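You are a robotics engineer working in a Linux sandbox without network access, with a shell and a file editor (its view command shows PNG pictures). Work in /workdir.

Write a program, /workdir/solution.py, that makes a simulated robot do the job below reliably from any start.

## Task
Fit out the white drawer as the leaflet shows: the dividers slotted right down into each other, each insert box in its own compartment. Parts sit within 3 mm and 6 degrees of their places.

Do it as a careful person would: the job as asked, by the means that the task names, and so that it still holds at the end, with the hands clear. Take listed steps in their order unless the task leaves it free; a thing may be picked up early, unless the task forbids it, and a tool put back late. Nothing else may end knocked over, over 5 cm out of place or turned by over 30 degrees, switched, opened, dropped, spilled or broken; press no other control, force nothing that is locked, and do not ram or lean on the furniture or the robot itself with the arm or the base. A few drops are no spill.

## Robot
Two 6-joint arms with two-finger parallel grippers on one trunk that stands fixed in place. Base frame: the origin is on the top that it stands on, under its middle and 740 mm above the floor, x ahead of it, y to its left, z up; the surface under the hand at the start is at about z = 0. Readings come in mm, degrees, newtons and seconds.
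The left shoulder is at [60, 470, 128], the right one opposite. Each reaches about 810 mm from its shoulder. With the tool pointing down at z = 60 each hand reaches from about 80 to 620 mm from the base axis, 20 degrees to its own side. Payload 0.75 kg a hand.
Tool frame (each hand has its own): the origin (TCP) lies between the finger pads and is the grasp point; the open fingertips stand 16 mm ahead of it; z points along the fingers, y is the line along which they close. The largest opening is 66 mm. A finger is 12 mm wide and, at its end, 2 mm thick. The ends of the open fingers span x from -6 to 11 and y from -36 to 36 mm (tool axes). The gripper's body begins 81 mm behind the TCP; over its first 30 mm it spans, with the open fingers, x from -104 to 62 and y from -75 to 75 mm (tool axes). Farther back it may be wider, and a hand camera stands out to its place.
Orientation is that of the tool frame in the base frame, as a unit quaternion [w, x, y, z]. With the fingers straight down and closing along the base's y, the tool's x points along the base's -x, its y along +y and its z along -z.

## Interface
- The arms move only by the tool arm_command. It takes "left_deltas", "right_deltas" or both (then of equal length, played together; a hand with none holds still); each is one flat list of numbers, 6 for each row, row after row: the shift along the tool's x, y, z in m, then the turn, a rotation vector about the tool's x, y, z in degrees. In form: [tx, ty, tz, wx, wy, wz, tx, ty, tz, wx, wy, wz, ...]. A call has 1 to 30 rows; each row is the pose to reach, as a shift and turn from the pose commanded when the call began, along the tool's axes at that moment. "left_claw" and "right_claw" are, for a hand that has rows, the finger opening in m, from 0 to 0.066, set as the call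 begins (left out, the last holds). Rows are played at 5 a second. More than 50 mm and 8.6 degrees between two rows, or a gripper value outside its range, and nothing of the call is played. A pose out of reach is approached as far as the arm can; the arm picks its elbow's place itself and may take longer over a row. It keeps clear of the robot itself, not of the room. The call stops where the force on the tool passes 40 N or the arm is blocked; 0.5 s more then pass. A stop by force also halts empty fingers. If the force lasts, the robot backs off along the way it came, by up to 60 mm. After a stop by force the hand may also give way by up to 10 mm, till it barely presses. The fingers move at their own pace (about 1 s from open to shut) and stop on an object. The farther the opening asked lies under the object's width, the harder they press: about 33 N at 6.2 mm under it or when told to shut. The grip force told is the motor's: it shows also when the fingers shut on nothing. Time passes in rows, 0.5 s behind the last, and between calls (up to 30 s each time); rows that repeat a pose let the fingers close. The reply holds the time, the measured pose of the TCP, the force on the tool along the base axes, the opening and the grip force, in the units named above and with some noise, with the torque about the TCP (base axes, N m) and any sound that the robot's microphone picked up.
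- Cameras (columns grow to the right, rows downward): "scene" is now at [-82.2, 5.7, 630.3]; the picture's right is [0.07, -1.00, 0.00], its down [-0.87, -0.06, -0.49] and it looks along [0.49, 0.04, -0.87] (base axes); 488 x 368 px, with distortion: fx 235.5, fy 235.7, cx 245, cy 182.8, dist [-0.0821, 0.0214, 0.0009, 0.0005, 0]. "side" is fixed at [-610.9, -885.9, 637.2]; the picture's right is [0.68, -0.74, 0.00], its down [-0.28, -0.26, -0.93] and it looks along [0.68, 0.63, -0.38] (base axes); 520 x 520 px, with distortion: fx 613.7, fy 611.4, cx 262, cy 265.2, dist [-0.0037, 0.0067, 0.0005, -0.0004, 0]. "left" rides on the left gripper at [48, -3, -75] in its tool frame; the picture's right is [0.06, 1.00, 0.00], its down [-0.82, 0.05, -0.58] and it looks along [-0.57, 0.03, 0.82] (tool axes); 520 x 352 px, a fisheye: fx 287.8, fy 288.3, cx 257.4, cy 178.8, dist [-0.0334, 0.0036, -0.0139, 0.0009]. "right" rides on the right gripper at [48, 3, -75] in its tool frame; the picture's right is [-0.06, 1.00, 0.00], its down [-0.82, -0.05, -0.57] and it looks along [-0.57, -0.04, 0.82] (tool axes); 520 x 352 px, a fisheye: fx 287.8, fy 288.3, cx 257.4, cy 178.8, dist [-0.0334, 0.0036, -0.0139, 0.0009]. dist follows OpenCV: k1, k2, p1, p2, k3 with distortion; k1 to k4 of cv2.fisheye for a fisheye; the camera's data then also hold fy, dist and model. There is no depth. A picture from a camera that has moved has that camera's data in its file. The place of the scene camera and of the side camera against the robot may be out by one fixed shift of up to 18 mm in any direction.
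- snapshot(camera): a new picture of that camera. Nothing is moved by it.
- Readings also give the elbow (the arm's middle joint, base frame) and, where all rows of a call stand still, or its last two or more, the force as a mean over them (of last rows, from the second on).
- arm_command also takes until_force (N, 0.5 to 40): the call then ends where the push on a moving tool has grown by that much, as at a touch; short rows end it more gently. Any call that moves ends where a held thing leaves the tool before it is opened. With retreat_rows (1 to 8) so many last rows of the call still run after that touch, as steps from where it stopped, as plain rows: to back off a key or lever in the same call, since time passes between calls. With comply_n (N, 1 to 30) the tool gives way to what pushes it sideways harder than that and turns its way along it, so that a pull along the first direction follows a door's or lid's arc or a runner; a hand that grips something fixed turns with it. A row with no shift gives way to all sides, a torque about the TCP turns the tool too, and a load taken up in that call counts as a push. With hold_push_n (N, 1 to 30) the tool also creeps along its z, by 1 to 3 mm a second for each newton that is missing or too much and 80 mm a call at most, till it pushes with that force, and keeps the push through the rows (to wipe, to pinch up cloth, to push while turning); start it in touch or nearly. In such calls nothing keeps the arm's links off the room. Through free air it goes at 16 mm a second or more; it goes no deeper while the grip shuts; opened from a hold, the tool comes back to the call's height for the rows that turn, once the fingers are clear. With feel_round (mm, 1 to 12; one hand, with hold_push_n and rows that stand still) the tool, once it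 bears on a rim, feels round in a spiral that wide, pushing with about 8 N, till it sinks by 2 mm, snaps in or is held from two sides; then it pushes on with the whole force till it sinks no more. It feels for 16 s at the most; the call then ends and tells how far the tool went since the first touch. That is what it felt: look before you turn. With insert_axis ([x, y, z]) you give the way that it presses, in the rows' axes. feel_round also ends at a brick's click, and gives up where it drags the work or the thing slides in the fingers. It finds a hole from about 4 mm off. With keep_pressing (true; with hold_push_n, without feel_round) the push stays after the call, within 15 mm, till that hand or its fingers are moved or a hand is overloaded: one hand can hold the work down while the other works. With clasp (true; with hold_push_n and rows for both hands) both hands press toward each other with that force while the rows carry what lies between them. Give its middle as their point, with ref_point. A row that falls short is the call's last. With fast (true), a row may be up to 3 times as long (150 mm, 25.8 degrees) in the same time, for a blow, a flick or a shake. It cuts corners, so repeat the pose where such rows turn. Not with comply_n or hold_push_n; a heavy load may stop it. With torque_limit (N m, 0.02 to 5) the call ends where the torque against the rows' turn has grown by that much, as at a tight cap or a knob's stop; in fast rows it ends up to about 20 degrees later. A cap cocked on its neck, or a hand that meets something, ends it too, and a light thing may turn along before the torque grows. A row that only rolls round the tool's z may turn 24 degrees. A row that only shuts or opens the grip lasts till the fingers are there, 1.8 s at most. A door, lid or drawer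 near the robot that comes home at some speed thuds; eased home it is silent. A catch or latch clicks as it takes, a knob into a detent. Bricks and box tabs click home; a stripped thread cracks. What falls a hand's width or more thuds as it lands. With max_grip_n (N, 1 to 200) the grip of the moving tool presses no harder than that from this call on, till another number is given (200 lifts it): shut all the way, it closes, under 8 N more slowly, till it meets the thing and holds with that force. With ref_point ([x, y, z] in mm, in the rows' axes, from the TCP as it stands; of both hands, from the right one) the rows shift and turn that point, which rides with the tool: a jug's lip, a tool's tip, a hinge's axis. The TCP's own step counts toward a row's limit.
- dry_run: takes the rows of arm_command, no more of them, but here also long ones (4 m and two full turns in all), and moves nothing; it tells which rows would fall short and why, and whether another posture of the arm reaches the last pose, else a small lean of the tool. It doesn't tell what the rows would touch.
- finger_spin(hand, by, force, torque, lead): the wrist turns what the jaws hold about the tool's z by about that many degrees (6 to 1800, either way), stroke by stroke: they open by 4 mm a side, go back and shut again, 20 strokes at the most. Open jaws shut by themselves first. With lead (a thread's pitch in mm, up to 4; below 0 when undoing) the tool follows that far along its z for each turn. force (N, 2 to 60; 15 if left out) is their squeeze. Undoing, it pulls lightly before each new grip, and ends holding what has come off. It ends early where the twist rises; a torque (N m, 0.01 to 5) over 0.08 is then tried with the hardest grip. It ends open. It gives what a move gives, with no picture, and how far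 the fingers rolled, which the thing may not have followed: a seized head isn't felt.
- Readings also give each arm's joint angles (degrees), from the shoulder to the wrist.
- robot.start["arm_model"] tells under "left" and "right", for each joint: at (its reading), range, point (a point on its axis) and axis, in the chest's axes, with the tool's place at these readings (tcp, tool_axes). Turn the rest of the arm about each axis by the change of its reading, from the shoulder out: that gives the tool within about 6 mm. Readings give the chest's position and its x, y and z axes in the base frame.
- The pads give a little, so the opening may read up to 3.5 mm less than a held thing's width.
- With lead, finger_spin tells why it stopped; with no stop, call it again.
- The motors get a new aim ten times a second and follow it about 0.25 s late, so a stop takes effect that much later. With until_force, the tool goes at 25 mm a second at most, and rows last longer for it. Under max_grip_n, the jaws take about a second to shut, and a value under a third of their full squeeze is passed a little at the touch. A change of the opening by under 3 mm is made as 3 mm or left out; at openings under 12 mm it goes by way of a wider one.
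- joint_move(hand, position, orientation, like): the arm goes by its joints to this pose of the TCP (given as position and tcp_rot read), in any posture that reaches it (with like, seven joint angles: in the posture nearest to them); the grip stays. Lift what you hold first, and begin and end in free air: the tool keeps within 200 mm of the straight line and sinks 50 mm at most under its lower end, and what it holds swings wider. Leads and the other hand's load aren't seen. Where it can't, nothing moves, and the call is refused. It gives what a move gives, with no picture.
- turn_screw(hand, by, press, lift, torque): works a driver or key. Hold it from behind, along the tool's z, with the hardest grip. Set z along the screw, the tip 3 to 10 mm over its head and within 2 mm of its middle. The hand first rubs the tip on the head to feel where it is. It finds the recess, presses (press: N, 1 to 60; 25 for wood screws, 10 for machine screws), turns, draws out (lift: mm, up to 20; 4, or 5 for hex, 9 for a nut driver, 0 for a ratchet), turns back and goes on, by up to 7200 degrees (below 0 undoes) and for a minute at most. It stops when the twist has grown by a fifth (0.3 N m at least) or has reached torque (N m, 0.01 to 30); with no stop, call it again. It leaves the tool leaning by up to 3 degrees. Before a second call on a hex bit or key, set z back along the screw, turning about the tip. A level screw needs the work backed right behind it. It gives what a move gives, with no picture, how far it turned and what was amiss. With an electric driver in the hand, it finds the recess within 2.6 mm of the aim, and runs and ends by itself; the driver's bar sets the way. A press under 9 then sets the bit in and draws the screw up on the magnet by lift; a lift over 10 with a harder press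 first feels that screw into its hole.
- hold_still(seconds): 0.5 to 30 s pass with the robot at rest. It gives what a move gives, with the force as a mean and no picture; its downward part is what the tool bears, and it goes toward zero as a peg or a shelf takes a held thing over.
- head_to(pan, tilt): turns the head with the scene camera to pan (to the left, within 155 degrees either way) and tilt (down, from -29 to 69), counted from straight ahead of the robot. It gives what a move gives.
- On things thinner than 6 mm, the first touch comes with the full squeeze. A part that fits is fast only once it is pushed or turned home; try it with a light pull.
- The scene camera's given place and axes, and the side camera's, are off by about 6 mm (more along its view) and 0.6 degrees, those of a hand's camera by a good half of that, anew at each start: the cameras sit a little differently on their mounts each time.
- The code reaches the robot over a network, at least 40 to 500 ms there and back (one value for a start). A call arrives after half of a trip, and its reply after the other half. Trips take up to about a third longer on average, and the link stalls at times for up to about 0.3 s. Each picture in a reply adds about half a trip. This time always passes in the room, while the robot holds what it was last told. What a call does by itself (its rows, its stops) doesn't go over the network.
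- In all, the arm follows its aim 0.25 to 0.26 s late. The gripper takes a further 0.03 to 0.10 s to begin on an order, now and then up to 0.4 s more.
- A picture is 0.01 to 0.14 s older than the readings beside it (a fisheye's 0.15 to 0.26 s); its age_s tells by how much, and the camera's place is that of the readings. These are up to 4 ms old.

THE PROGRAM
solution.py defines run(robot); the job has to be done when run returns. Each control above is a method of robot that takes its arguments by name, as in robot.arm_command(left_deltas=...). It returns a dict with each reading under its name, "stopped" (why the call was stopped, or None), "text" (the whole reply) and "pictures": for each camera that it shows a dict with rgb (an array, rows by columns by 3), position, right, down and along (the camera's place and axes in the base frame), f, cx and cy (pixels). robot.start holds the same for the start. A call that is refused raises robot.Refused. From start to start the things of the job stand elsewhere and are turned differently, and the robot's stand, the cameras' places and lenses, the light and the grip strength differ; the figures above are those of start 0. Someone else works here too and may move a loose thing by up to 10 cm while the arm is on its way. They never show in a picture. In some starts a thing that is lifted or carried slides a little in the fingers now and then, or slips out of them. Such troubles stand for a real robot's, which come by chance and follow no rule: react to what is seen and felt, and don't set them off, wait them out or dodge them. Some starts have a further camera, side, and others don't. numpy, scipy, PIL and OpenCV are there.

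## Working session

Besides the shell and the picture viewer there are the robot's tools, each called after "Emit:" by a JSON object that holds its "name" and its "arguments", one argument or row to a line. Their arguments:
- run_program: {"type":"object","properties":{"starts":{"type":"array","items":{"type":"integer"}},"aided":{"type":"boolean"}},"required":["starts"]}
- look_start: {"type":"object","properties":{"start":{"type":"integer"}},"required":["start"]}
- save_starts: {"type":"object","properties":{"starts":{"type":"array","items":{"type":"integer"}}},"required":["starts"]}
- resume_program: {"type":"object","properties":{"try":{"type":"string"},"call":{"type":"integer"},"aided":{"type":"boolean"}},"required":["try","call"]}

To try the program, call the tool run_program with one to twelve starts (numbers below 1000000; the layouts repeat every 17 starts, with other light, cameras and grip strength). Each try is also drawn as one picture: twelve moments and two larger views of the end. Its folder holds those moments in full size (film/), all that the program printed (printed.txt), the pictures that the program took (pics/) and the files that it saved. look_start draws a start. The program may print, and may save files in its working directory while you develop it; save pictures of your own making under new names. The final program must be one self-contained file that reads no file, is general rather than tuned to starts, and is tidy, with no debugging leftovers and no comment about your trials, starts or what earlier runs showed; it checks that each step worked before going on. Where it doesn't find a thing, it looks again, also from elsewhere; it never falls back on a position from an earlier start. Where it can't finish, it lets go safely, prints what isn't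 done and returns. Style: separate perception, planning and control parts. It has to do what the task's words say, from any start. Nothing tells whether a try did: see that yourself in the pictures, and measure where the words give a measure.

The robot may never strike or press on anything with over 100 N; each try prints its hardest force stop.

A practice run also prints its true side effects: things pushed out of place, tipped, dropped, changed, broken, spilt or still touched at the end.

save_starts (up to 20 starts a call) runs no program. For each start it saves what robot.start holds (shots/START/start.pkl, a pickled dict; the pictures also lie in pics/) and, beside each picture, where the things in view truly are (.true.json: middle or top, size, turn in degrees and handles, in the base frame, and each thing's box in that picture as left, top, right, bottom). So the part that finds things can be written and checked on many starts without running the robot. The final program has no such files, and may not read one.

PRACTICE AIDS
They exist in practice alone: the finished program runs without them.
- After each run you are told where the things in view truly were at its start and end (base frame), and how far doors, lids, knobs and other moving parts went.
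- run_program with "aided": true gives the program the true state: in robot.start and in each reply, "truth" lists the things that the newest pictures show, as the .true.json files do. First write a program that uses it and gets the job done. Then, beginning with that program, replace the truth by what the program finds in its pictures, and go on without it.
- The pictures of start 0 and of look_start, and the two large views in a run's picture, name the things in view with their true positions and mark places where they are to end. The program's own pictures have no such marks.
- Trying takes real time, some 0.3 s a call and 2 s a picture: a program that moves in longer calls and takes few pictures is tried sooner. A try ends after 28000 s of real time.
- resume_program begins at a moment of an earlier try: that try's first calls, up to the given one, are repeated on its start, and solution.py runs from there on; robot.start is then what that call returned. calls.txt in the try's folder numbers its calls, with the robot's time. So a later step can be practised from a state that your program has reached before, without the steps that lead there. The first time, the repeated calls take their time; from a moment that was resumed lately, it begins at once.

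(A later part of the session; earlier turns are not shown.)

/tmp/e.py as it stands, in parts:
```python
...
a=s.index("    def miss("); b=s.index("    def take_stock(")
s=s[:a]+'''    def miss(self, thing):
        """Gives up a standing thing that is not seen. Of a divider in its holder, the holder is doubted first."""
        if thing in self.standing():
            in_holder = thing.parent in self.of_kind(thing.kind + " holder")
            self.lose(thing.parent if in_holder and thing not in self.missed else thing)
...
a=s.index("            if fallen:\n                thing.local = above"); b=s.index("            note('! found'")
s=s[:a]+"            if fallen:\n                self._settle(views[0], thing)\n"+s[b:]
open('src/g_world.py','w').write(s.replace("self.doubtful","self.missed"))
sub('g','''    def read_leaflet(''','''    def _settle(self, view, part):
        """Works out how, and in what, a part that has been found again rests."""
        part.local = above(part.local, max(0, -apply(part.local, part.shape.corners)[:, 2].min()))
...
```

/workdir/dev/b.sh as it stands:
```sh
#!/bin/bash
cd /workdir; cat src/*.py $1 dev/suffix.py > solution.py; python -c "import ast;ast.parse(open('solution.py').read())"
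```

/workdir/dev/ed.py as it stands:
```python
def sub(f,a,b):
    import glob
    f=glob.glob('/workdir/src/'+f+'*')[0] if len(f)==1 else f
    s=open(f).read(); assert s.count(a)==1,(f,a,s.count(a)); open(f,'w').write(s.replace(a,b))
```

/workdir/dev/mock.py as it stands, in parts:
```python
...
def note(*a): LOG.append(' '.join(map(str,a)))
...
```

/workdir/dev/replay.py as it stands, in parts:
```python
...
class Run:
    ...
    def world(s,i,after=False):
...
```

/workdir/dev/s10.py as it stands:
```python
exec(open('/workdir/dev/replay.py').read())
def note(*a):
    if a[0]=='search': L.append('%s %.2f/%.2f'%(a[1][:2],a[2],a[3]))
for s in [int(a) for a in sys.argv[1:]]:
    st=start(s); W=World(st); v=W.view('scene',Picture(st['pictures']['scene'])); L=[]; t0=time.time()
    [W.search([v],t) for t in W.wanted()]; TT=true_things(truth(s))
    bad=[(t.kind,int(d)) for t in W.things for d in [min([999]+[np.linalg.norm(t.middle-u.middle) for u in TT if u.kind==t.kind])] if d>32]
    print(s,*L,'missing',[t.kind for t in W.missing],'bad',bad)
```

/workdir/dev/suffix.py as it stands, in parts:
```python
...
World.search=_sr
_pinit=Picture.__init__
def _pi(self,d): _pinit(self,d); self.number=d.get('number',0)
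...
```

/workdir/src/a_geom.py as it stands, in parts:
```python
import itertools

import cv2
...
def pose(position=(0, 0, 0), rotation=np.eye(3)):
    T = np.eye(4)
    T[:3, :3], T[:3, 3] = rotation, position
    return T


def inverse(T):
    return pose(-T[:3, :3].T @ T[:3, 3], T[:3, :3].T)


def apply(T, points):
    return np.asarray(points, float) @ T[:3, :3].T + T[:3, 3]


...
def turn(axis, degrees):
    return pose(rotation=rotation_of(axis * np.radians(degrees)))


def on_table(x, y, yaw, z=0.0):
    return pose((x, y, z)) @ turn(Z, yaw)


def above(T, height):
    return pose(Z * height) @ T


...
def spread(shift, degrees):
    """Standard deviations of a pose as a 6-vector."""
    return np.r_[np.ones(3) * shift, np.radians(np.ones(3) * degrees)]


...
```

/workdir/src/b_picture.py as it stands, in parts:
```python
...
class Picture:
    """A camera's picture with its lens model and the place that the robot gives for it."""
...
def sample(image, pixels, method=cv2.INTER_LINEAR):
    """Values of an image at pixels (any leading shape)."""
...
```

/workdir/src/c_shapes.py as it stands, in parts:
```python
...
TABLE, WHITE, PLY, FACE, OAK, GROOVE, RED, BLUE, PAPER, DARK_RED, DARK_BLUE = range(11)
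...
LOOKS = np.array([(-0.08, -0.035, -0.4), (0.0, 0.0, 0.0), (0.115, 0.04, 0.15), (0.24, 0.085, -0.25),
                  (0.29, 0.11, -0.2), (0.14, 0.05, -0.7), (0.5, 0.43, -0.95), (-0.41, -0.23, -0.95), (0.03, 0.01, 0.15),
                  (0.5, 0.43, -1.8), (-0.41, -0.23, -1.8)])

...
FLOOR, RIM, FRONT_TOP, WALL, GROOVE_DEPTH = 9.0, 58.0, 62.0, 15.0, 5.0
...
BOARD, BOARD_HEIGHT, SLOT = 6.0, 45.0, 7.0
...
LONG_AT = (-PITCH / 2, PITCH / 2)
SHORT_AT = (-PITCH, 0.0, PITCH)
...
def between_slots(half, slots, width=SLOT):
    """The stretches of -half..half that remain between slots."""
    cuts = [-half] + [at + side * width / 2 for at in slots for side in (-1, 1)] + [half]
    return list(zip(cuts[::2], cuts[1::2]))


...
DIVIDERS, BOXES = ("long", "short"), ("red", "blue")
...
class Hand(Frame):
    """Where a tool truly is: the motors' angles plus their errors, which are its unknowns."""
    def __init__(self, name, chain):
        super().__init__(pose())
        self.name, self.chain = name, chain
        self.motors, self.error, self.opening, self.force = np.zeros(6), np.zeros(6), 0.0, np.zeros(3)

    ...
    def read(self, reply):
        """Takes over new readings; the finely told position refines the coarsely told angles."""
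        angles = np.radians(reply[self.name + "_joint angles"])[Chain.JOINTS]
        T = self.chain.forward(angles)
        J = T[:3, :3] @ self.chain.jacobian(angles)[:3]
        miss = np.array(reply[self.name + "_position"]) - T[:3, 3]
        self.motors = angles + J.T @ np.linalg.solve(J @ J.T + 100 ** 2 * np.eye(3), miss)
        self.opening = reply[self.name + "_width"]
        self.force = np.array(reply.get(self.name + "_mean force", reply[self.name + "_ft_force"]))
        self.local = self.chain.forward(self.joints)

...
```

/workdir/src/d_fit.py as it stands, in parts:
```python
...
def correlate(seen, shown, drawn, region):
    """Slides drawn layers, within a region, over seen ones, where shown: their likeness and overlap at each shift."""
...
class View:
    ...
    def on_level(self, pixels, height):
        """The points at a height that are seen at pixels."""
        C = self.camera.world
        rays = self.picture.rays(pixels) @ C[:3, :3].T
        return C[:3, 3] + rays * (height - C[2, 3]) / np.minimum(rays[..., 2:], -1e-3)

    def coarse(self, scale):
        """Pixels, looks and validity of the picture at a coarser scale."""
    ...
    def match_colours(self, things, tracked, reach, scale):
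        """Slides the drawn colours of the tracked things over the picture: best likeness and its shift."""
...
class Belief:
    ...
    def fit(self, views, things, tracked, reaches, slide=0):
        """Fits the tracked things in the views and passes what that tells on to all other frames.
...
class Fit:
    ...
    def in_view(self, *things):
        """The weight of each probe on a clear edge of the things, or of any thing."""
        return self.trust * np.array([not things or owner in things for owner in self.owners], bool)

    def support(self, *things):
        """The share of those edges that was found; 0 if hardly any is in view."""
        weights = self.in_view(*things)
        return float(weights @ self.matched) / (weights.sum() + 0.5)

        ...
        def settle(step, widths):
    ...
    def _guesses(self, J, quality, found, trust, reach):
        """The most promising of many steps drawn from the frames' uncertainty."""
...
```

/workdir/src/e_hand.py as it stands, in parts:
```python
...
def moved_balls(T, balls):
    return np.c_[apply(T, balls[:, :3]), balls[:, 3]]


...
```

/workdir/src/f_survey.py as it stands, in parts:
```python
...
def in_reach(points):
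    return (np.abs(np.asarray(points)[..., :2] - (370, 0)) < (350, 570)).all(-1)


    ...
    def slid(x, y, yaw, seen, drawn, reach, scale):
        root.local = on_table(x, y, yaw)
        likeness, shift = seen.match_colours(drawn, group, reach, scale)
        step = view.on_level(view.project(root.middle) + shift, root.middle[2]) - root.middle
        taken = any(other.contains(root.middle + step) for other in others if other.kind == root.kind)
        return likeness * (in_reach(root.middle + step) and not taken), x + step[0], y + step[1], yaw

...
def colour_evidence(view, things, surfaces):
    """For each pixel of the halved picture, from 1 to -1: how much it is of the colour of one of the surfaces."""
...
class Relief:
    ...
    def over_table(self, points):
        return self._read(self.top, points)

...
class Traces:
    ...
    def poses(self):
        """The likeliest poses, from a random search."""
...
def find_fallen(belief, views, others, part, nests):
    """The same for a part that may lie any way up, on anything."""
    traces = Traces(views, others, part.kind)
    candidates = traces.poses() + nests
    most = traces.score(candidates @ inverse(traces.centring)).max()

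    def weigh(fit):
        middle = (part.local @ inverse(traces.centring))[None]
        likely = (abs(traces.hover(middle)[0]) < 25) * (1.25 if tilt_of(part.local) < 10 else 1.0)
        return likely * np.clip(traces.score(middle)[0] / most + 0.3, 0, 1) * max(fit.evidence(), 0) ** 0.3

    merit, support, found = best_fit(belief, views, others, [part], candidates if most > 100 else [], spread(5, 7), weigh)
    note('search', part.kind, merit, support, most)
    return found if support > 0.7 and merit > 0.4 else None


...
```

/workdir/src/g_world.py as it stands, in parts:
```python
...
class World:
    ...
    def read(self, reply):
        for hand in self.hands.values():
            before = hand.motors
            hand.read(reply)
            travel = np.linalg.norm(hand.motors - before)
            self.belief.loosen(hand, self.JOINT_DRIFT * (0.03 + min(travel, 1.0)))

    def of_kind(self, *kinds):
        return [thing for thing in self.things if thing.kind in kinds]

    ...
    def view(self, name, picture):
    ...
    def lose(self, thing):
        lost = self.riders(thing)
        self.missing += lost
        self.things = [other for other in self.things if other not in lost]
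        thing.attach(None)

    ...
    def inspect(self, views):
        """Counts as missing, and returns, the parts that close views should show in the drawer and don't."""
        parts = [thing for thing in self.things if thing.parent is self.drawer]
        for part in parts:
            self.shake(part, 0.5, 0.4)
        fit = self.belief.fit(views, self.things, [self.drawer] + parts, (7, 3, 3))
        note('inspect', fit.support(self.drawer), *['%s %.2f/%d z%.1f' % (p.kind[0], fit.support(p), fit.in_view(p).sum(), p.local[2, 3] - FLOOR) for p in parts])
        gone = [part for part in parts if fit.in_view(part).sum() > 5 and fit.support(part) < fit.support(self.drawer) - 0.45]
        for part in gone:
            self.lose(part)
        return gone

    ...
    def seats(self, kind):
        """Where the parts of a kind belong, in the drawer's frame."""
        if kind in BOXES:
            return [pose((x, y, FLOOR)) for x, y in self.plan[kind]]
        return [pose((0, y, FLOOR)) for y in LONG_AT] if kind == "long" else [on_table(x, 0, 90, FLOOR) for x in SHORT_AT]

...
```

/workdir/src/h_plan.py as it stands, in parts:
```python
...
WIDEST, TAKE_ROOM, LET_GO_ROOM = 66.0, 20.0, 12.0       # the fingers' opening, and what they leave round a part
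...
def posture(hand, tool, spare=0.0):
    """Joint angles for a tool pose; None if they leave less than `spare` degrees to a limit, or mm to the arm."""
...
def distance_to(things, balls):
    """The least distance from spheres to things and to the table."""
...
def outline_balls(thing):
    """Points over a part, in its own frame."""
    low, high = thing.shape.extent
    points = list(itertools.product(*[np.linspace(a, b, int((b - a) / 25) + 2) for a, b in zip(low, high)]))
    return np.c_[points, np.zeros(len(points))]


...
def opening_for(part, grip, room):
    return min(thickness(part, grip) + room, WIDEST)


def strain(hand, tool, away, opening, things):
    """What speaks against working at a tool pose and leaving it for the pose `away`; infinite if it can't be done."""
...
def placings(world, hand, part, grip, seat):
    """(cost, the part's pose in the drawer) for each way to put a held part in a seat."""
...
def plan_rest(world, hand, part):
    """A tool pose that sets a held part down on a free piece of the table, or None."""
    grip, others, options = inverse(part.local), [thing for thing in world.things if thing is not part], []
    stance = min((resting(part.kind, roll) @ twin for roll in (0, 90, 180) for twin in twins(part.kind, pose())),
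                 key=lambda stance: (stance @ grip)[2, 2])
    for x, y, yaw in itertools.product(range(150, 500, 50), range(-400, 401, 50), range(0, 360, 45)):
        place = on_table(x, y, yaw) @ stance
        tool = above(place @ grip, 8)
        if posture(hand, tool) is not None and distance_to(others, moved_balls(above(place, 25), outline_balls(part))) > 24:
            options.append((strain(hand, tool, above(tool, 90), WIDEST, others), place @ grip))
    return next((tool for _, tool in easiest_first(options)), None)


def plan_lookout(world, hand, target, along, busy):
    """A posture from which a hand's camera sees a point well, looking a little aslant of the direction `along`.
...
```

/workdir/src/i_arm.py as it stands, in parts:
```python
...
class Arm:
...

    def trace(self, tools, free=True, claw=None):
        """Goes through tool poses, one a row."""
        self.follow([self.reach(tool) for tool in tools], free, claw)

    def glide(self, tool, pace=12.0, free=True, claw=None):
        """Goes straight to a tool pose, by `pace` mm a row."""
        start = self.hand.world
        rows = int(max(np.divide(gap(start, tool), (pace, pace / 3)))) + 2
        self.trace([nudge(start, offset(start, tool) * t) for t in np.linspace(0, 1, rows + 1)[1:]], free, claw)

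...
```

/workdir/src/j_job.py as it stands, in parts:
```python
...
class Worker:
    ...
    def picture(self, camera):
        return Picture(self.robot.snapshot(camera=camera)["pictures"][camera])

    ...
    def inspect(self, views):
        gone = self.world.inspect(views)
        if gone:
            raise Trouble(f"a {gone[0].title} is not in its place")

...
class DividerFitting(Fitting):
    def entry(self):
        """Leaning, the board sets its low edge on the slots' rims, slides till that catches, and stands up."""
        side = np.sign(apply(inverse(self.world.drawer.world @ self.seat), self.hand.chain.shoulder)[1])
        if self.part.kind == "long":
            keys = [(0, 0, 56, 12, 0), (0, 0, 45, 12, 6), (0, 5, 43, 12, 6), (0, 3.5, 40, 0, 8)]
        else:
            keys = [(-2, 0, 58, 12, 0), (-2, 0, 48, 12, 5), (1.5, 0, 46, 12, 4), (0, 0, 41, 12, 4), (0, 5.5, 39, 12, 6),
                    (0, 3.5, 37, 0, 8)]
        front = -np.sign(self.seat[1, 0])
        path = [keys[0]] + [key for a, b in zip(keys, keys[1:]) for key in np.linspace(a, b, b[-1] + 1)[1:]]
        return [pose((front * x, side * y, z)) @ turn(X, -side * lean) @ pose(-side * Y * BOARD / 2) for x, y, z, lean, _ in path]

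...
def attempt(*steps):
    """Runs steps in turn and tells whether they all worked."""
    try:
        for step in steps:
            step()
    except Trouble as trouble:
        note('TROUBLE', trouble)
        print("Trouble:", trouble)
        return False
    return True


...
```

```bash
cd /workdir; cp -r src old/src_020; python - <<'E'
exec(open('dev/ed.py').read())
sub('g','''        """Counts as missing, and returns, the parts that close views should show in the drawer and don't."""''',
'''        """Counts as missing, and returns, what close views of the drawer should show and don't."""''')
sub('g','''        gone = [part for part in parts if fit.in_view(part).sum() > 5 and fit.support(part) < fit.support(self.drawer) - 0.45]
        for part in gone:
            self.lose(part)
        return gone''','''        usual = fit.support(self.drawer)
        gone = [part for part in parts if fit.in_view(part).sum() > 5 and fit.support(part) < usual - 0.45]
        if usual < self.SEEN:
            gone = [self.drawer]
        for thing in gone:
            self.lose(thing)
        return gone''')
sub('j','''f"a {gone[0].title} is not in its place"''','''f"the {gone[0].title} is not seen where it should be"''')
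sub('i','''    def trace(self, tools, free=True, claw=None):''','''    def trace(self, tools, free=True):''')
sub('i','''for tool in tools], free, claw)''','''for tool in tools], free)''')
sub('i','''pace=12.0, free=True, claw=None):''','''pace=12.0, free=True):''')
sub('i','''rows + 1)[1:]], free, claw)''','''rows + 1)[1:]], free)''')
sub('c','''        self.motors, self.error, self.opening, self.force = np.zeros(6), np.zeros(6), 0.0, np.zeros(3)''','''        self.motors, self.error, self.opening = np.zeros(6), np.zeros(6), 0.0''')
sub('c','''        self.force = np.array(reply.get(self.name + "_mean force", reply[self.name + "_ft_force"]))
''','')
s=open('dev/suffix.py').read()
s=s.replace("_pinit=Picture.__init__","""_hr=Hand.read
def _hread(self,reply): _hr(self,reply); self.force=np.array(reply.get(self.name+"_mean force",reply[self.name+"_ft_force"]))
Hand.read=_hread
_pinit=Picture.__init__""")
open('dev/suffix.py','w').write(s)
E
grep -n "force" dev/mock.py | head -3
cat > dev/final.sh <<'E'
#!/bin/bash
cd /workdir; cat src/*.py | grep -vE '^\s*note(_fit)?\(' > ${1:-solution.py}
E
chmod +x dev/final.sh; sed -i '1s|.*|#!/usr/bin/env bash|' dev/final.sh; bash dev/final.sh /tmp/final.py; awk 'length>120{print FILENAME":"FNR": "$0}' src/*.py | grep -vE ': +note' 
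```

```text
20:            r[h+'_joint angles']=np.insert(np.degrees(s.q[h]),2,0); r[h+'_position']=s.W.hands[h].chain.forward(s.q[h])[:3,3]; r[h+'_width']=s.w[h]; r[h+'_ft_force']=[0,0,0]
src/c_shapes.py:97:         blocks += [(*sorted((inner, groove)), *span, 0, RIM, (WHITE, GROOVE, PLY)) for span in between_slots(b, LONG_AT)]
src/c_shapes.py:131:                *[(x - 6, x + 6, z, z + 22, 1.0) for x, z in ((-195, 248), (-92, 248), (8, 248), (109, 248), (-193, 116))],
src/d_fit.py:114:         score, overlap = correlate([np.pad(layer, pad)[window] for layer in seen], np.pad(shown, pad)[window], drawn, region)
src/d_fit.py:166:     _, surface, face = view.trace(things, pixels[keep] + normals[keep] * np.array([-2.2, -0.3, 0.3, 2.2])[:, None, None])
src/d_fit.py:305:             results += [settle(step, np.geomspace(2.5, 0.7, 7)) for step in self._guesses(J, quality, found, trust, reach)]
src/f_survey.py:42:     for _, x, y, _ in sorted(slid(x, y, yaw, rest, group, 48, scale) for x, y, _ in seeds[in_reach(seeds)] for yaw in yaws)[::-1]:
src/f_survey.py:94:     """Where views, the last an overview, show a part's colour that no known thing explains; and how it may lie there."""
src/f_survey.py:106:             ticks = [((np.arange(count) + 0.5) / count - 0.5) * size for size, count in zip(self.size, self.size // 12 + 1)]
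src/f_survey.py:109:             yield points, np.tile(side * np.eye(3)[axis] * self.size.prod() / self.size[axis] / len(points), (len(points), 1))
src/f_survey.py:116:         evidence = np.minimum(colour_evidence(view, things, own), ~known * self.relief.over_table(view.on_level(pixels, 0.0)))
src/f_survey.py:129:             total = total + (np.maximum((areas * sight).sum(-1), 0) / distance * shown * sample(evidence, pixels)).sum(1)
src/f_survey.py:141:             spots.append(view.on_level(dice.choice(view.coarse(2)[0].reshape(-1, 2), 2500, p=weight / weight.sum()), 25.0))
src/f_survey.py:150:             poses[:, :3, :3], poses[:, :2, 3] = Rotation.from_euler("ZYX", states[:, 2:], degrees=True).as_matrix(), states[:, :2]
src/f_survey.py:164:         flips = [turn(X, 0), turn(X, 180)] + [turn(axis, way) for axis in (X, Y) for way in (-90, 90)] * (self.kind in BOXES)
src/f_survey.py:170:     """The move, along or over, that brings a divider's slots to where a view of its face shows them; None if they are."""
src/f_survey.py:196:         merit = fit.support() * np.mean([view.match_colours(things, group, 0, 1 + view.picture.fisheye)[0] for view in views])
src/f_survey.py:228:     merit, support, found = best_fit(belief, views, others, [part], candidates if most > 100 else [], spread(5, 7), weigh)
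src/g_world.py:177:         return [pose((0, y, FLOOR)) for y in LONG_AT] if kind == "long" else [on_table(x, 0, 90, FLOOR) for x in SHORT_AT]
src/g_world.py:183:         nests += [drawer.world @ seat for drawer in self.of_kind("drawer") if self.plan for seat in self.seats(part.kind)]
src/h_plan.py:164:             options.append((cost + strain(hand, tool, above(tool, 20), opening_for(part, grip, TAKE_ROOM), others), hand, grip))
src/h_plan.py:224:             for (put, twin), (take, giver, hold) in itertools.product(placings(world, taker, part, grip, seat)[:1], gives):
src/h_plan.py:242:         if posture(hand, tool) is not None and distance_to(others, moved_balls(above(place, 25), outline_balls(part))) > 24:
src/i_arm.py:155:         """Opens by so much. Fingers that are hemmed in would lift what they press on, so they ease off and rise first."""
src/j_job.py:66:         """The view of a place on the table from the nearer hand's camera, or None; the hand gets its bearings from it."""
src/j_job.py:81:         for place, along in [*itertools.product(filter(in_reach, places), (X, Y)), *itertools.product(self.SECTORS, [X])]:
src/j_job.py:267:         lookout = plan_lookout(self.world, helper.hand, apply(drawer.world @ self.seat, 50 * Z), drawer.world[:3, 0], busy)
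src/j_job.py:348:         return [pose((front * x, side * y, z)) @ turn(X, -side * lean) @ pose(-side * Y * BOARD / 2) for x, y, z, lean, _ in path]
```

```bash
cd /workdir; python - <<'E'
exec(open('dev/ed.py').read())
sub('g','''        gone = [part for part in parts if fit.in_view(part).sum() > 5 and fit.support(part) < usual - 0.45]
        if usual < self.SEEN:
            gone = [self.drawer]
''','''        faint = [self.drawer] if usual < self.SEEN else [part for part in parts if fit.support(part) < usual - 0.45]
        gone = [thing for thing in faint if fit.in_view(thing).sum() > 5]
''')
sub('c','''        blocks += [(*sorted((inner, groove)), *span, 0, RIM, (WHITE, GROOVE, PLY)) for span in between_slots(b, LONG_AT)]''',
'''        for span in between_slots(b, LONG_AT):
            blocks.append((*sorted((inner, groove)), *span, 0, RIM, (WHITE, GROOVE, PLY)))''')
sub('c','''               *[(x - 6, x + 6, z, z + 22, 1.0) for x, z in ((-195, 248), (-92, 248), (8, 248), (109, 248), (-193, 116))],''',
'''               *[(x - 6, x + 6, 248, 270, 1.0) for x in (-195, -92, 8, 109)], (-199, -187, 116, 138, 1.0),''')
sub('c','''                  (0.29, 0.11, -0.2), (0.14, 0.05, -0.7), (0.5, 0.43, -0.95), (-0.41, -0.23, -0.95), (0.03, 0.01, 0.15),
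                  (0.5, 0.43, -1.8), (-0.41, -0.23, -1.8)])''','''                  (0.29, 0.11, -0.2), (0.14, 0.05, -0.7), (0.5, 0.43, -0.95), (-0.41, -0.23, -0.95),
                  (0.03, 0.01, 0.15), (0.5, 0.43, -1.8), (-0.41, -0.23, -1.8)])''')
sub('d','''        score, overlap = correlate([np.pad(layer, pad)[window] for layer in seen], np.pad(shown, pad)[window], drawn, region)''',
'''        *seen, shown = (np.pad(layer, pad)[window] for layer in (*seen, shown))
        score, overlap = correlate(seen, shown, drawn, region)''')
sub('d','''    _, surface, face = view.trace(things, pixels[keep] + normals[keep] * np.array([-2.2, -0.3, 0.3, 2.2])[:, None, None])''',
'''    sides = np.array([-2.2, -0.3, 0.3, 2.2])[:, None, None]
    _, surface, face = view.trace(things, pixels[keep] + normals[keep] * sides)''')
sub('d','''            results += [settle(step, np.geomspace(2.5, 0.7, 7)) for step in self._guesses(J, quality, found, trust, reach)]''',
'''            guesses = self._guesses(J, quality, found, trust, reach)
            results += [settle(step, np.geomspace(2.5, 0.7, 7)) for step in guesses]''')
sub('f','''    for _, x, y, _ in sorted(slid(x, y, yaw, rest, group, 48, scale) for x, y, _ in seeds[in_reach(seeds)] for yaw in yaws)[::-1]:''',
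'''    matches = [slid(x, y, yaw, rest, group, 48, scale) for x, y, _ in seeds[in_reach(seeds)] for yaw in yaws]
    for _, x, y, _ in sorted(matches, reverse=True):''')
sub('f','''    """Where views, the last an overview, show a part's colour that no known thing explains; and how it may lie there."""''',
'''    """Where views (the last an overview) show a part's colour that no known thing explains, and how it may lie."""''')
sub('f','''            ticks = [((np.arange(count) + 0.5) / count - 0.5) * size for size, count in zip(self.size, self.size // 12 + 1)]''',
'''            ticks = [((np.arange(n) + 0.5) / n - 0.5) * size for size, n in zip(self.size, self.size // 12 + 1)]''')
sub('f','''            yield points, np.tile(side * np.eye(3)[axis] * self.size.prod() / self.size[axis] / len(points), (len(points), 1))''',
'''            area = self.size.prod() / self.size[axis] / len(points)
            yield points, np.tile(side * np.eye(3)[axis] * area, (len(points), 1))''')
sub('f','''        evidence = np.minimum(colour_evidence(view, things, own), ~known * self.relief.over_table(view.on_level(pixels, 0.0)))
        return evidence, np.float32(np.minimum(distance, 1e4))''','''        most = ~known * self.relief.over_table(view.on_level(pixels, 0.0))
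        return np.minimum(colour_evidence(view, things, own), most), np.float32(np.minimum(distance, 1e4))''')
sub('f','''            total = total + (np.maximum((areas * sight).sum(-1), 0) / distance * shown * sample(evidence, pixels)).sum(1)''',
'''            facing = np.maximum((areas * sight).sum(-1), 0) / distance
            total = total + (facing * shown * sample(evidence, pixels)).sum(1)''')
sub('f','''            spots.append(view.on_level(dice.choice(view.coarse(2)[0].reshape(-1, 2), 2500, p=weight / weight.sum()), 25.0))''',
'''            pixels = dice.choice(view.coarse(2)[0].reshape(-1, 2), 2500, p=weight / weight.sum())
            spots.append(view.on_level(pixels, 25.0))''')
sub('f','''            poses[:, :3, :3], poses[:, :2, 3] = Rotation.from_euler("ZYX", states[:, 2:], degrees=True).as_matrix(), states[:, :2]''',
'''            poses[:, :3, :3] = Rotation.from_euler("ZYX", states[:, 2:], degrees=True).as_matrix()
            poses[:, :2, 3] = states[:, :2]''')
sub('f','''        flips = [turn(X, 0), turn(X, 180)] + [turn(axis, way) for axis in (X, Y) for way in (-90, 90)] * (self.kind in BOXES)''',
'''        flips = [turn(X, 0), turn(X, 180)]
        if self.kind in BOXES:
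            flips += [turn(axis, way) for axis in (X, Y) for way in (-90, 90)]''')
sub('f','''    """The move, along or over, that brings a divider's slots to where a view of its face shows them; None if they are."""''',
'''    """The move, along or over, that brings a divider's slots to where a view shows them; None if none is needed."""''')
sub('f','''        merit = fit.support() * np.mean([view.match_colours(things, group, 0, 1 + view.picture.fisheye)[0] for view in views])''',
'''        likeness = np.mean([view.match_colours(things, group, 0, 1 + view.picture.fisheye)[0] for view in views])
        merit = fit.support() * likeness''')
sub('f','''    most = traces.score(candidates @ inverse(traces.centring)).max()
''','''    most = traces.score(candidates @ inverse(traces.centring)).max()
    if most < 100:
        return None
''')
sub('f','''candidates if most > 100 else [], spread(5, 7)''','''candidates, spread(5, 7)''')
sub('g','''        return [pose((0, y, FLOOR)) for y in LONG_AT] if kind == "long" else [on_table(x, 0, 90, FLOOR) for x in SHORT_AT]''',
'''        if kind == "long":
            return [pose((0, y, FLOOR)) for y in LONG_AT]
        return [on_table(x, 0, 90, FLOOR) for x in SHORT_AT]''')
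sub('g','''        nests += [drawer.world @ seat for drawer in self.of_kind("drawer") if self.plan for seat in self.seats(part.kind)]''',
'''        if self.plan and self.drawer in self.things:
            nests += [self.drawer.world @ seat for seat in self.seats(part.kind)]''')
sub('h','''            options.append((cost + strain(hand, tool, above(tool, 20), opening_for(part, grip, TAKE_ROOM), others), hand, grip))''',
'''            cost += strain(hand, tool, above(tool, 20), opening_for(part, grip, TAKE_ROOM), others)
            options.append((cost, hand, grip))''')
sub('h','''            for (put, twin), (take, giver, hold) in itertools.product(placings(world, taker, part, grip, seat)[:1], gives):''',
'''            puts = placings(world, taker, part, grip, seat)[:1]
            for (put, twin), (take, giver, hold) in itertools.product(puts, gives):''')
sub('h','''        tool = above(place @ grip, 8)
        if posture(hand, tool) is not None and distance_to(others, moved_balls(above(place, 25), outline_balls(part))) > 24:''',
'''        tool, outline = above(place @ grip, 8), moved_balls(above(place, 25), outline_balls(part))
        if posture(hand, tool) is not None and distance_to(others, outline) > 24:''')
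sub('i','''"""Opens by so much. Fingers that are hemmed in would lift what they press on, so they ease off and rise first."""''',
'''"""Opens by so much. Hemmed-in fingers would lift what they press on, so they ease off and rise first."""''')
sub('j','''"""The view of a place on the table from the nearer hand's camera, or None; the hand gets its bearings from it."""''',
'''"""The view of a place from the nearer hand's camera, or None; the hand gets its bearings from it."""''')
sub('j','''        for place, along in [*itertools.product(filter(in_reach, places), (X, Y)), *itertools.product(self.SECTORS, [X])]:''',
'''        likely = itertools.product(filter(in_reach, places), (X, Y))
        for place, along in [*likely, *itertools.product(self.SECTORS, [X])]:''')
sub('j','''        lookout = plan_lookout(self.world, helper.hand, apply(drawer.world @ self.seat, 50 * Z), drawer.world[:3, 0], busy)''',
'''        mouth = apply(drawer.world @ self.seat, 50 * Z)
        lookout = plan_lookout(self.world, helper.hand, mouth, drawer.world[:3, 0], busy)''')
sub('j','''        return [pose((front * x, side * y, z)) @ turn(X, -side * lean) @ pose(-side * Y * BOARD / 2) for x, y, z, lean, _ in path]''',
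'''        return [pose((front * x, side * y, z)) @ turn(X, -side * lean) @ pose(-side * Y * BOARD / 2)
                for x, y, z, lean, _ in path]''')
sub('j','''        """Leaning, the board sets its low edge on the slots' rims, slides till that catches, and stands up."""''',
'''        """Leaning, the board sets its low edge on the slots' rims, slides till that catches, and stands up.

        Each key gives that edge's x, y and z, the lean, and the rows it takes to get there.
        """''')
sub('a','''import itertools
''','''"""Fits out the drawer as its leaflet shows: the long dividers, the short ones, the red and the blue insert boxes.

Perception fits models of the things to the cameras' pictures, and with them corrects where the hands truly are.
Planning picks the hand, the grip, the look-out for the other hand's camera and the routes.
Control moves the soft arms, slots each part in under both cameras and starts again from a new look after any trouble.
"""
import itertools
''')
E
bash dev/final.sh /tmp/final.py; awk 'length>120' /tmp/final.py; wc /tmp/final.py; python -m pyflakes /tmp/final.py 2>&1 | head; python - <<'E'
import re,ast,collections
s=open('/tmp/final.py').read(); t=ast.parse(s)
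names=set()
for n in ast.walk(t):
    if isinstance(n,(ast.FunctionDef,ast.ClassDef)): names.add(n.name)
    if isinstance(n,ast.Name) and isinstance(n.ctx,ast.Store): names.add(n.id)
    if isinstance(n,ast.Attribute) and isinstance(n.ctx,ast.Store): names.add(n.attr)
    if isinstance(n,ast.arg): names.add(n.arg)
loads=collections.Counter([n.id for n in ast.walk(t) if isinstance(n,ast.Name) and isinstance(n.ctx,ast.Load)]+[n.attr for n in ast.walk(t) if isinstance(n,ast.Attribute) and isinstance(n.ctx,ast.Load)])
print([n for n in names if not loads[n]])
for f in ast.walk(t):
    if isinstance(f,ast.FunctionDef):
        st={n.id for n in ast.walk(f) if isinstance(n,ast.Name) and isinstance(n.ctx,ast.Store)}|{a.arg for a in f.args.args}
        ld={n.id for n in ast.walk(f) if isinstance(n,ast.Name) and isinstance(n.ctx,ast.Load)}
        if st-ld-{'_','self'}: print(f.name,st-ld)
E
python dev/mock.py 3 11; python dev/s10.py 100 105; dev/b.sh
```

```text
  2255  13390 112521 /tmp/final.py
python3.13: No module named pyflakes
['_']
  width 4.8 et(pose(), self.spot) * _D6] if hasattr(self, 'seat') else []), 'F', self.hand.force, 'grip', offset(self.grip @ FINGERTIPS, inverse(self.part.local) @ FINGERTIPS) * _D6)
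                                                                                                                                                              ^^^^^^^^^^^^^^^
AttributeError: 'Hand' object has no attribute 'force'

3 t 26 calls 8 real 1 lookouts 
  width 4.8 et(pose(), self.spot) * _D6] if hasattr(self, 'seat') else []), 'F', self.hand.force, 'grip', offset(self.grip @ FINGERTIPS, inverse(self.part.local) @ FINGERTIPS) * _D6)
                                                                                                                                                              ^^^^^^^^^^^^^^^
AttributeError: 'Hand' object has no attribute 'force'

11 t 27 calls 8 real 0 lookouts 
100 dr 0.70/0.97 le 0.52/0.00 lo 0.89/0.96 sh 0.85/0.99 re 0.82/0.96 bl 0.72/0.90 re 0.79/0.96 bl 0.82/0.95 missing [] bad []
105 dr 0.66/0.98 le 0.61/0.00 lo 0.79/0.97 sh 0.78/0.98 re 0.79/0.97 bl 0.78/0.90 re 0.75/0.97 bl 0.76/0.94 missing [] bad []
```

```bash
cd /workdir; python - <<'E'
exec(open('dev/ed.py').read())
sub('j','''    except Trouble as trouble:''','''    except (Trouble, np.linalg.LinAlgError) as trouble:''')
E
sed -n 1,8p dev/mock.py | cut -c1-160; sed -i '0,/^class /s//Hand.force=0\nclass /' dev/mock.py; python dev/mock.py 3 11; dev/b.sh
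```

```text
exec(open('/workdir/dev/common.py').read())
import traceback
_D6=D6; LOG=[]
def note(*a): LOG.append(' '.join(map(str,a)))
class Mock:
    class Refused(Exception): pass
    def __init__(s,n):
        s.start=start(n); s.W=World(s.start); s.q={h:s.W.hands[h].motors for h in HANDS}; s.w={h:66 for h in HANDS}; s.t=0; s.n=0
The drawer is fitted out.
3 t 503 calls 150 real 6 lookouts +++++++++
The drawer is fitted out.
11 t 515 calls 155 real 7 lookouts +++++++++
```

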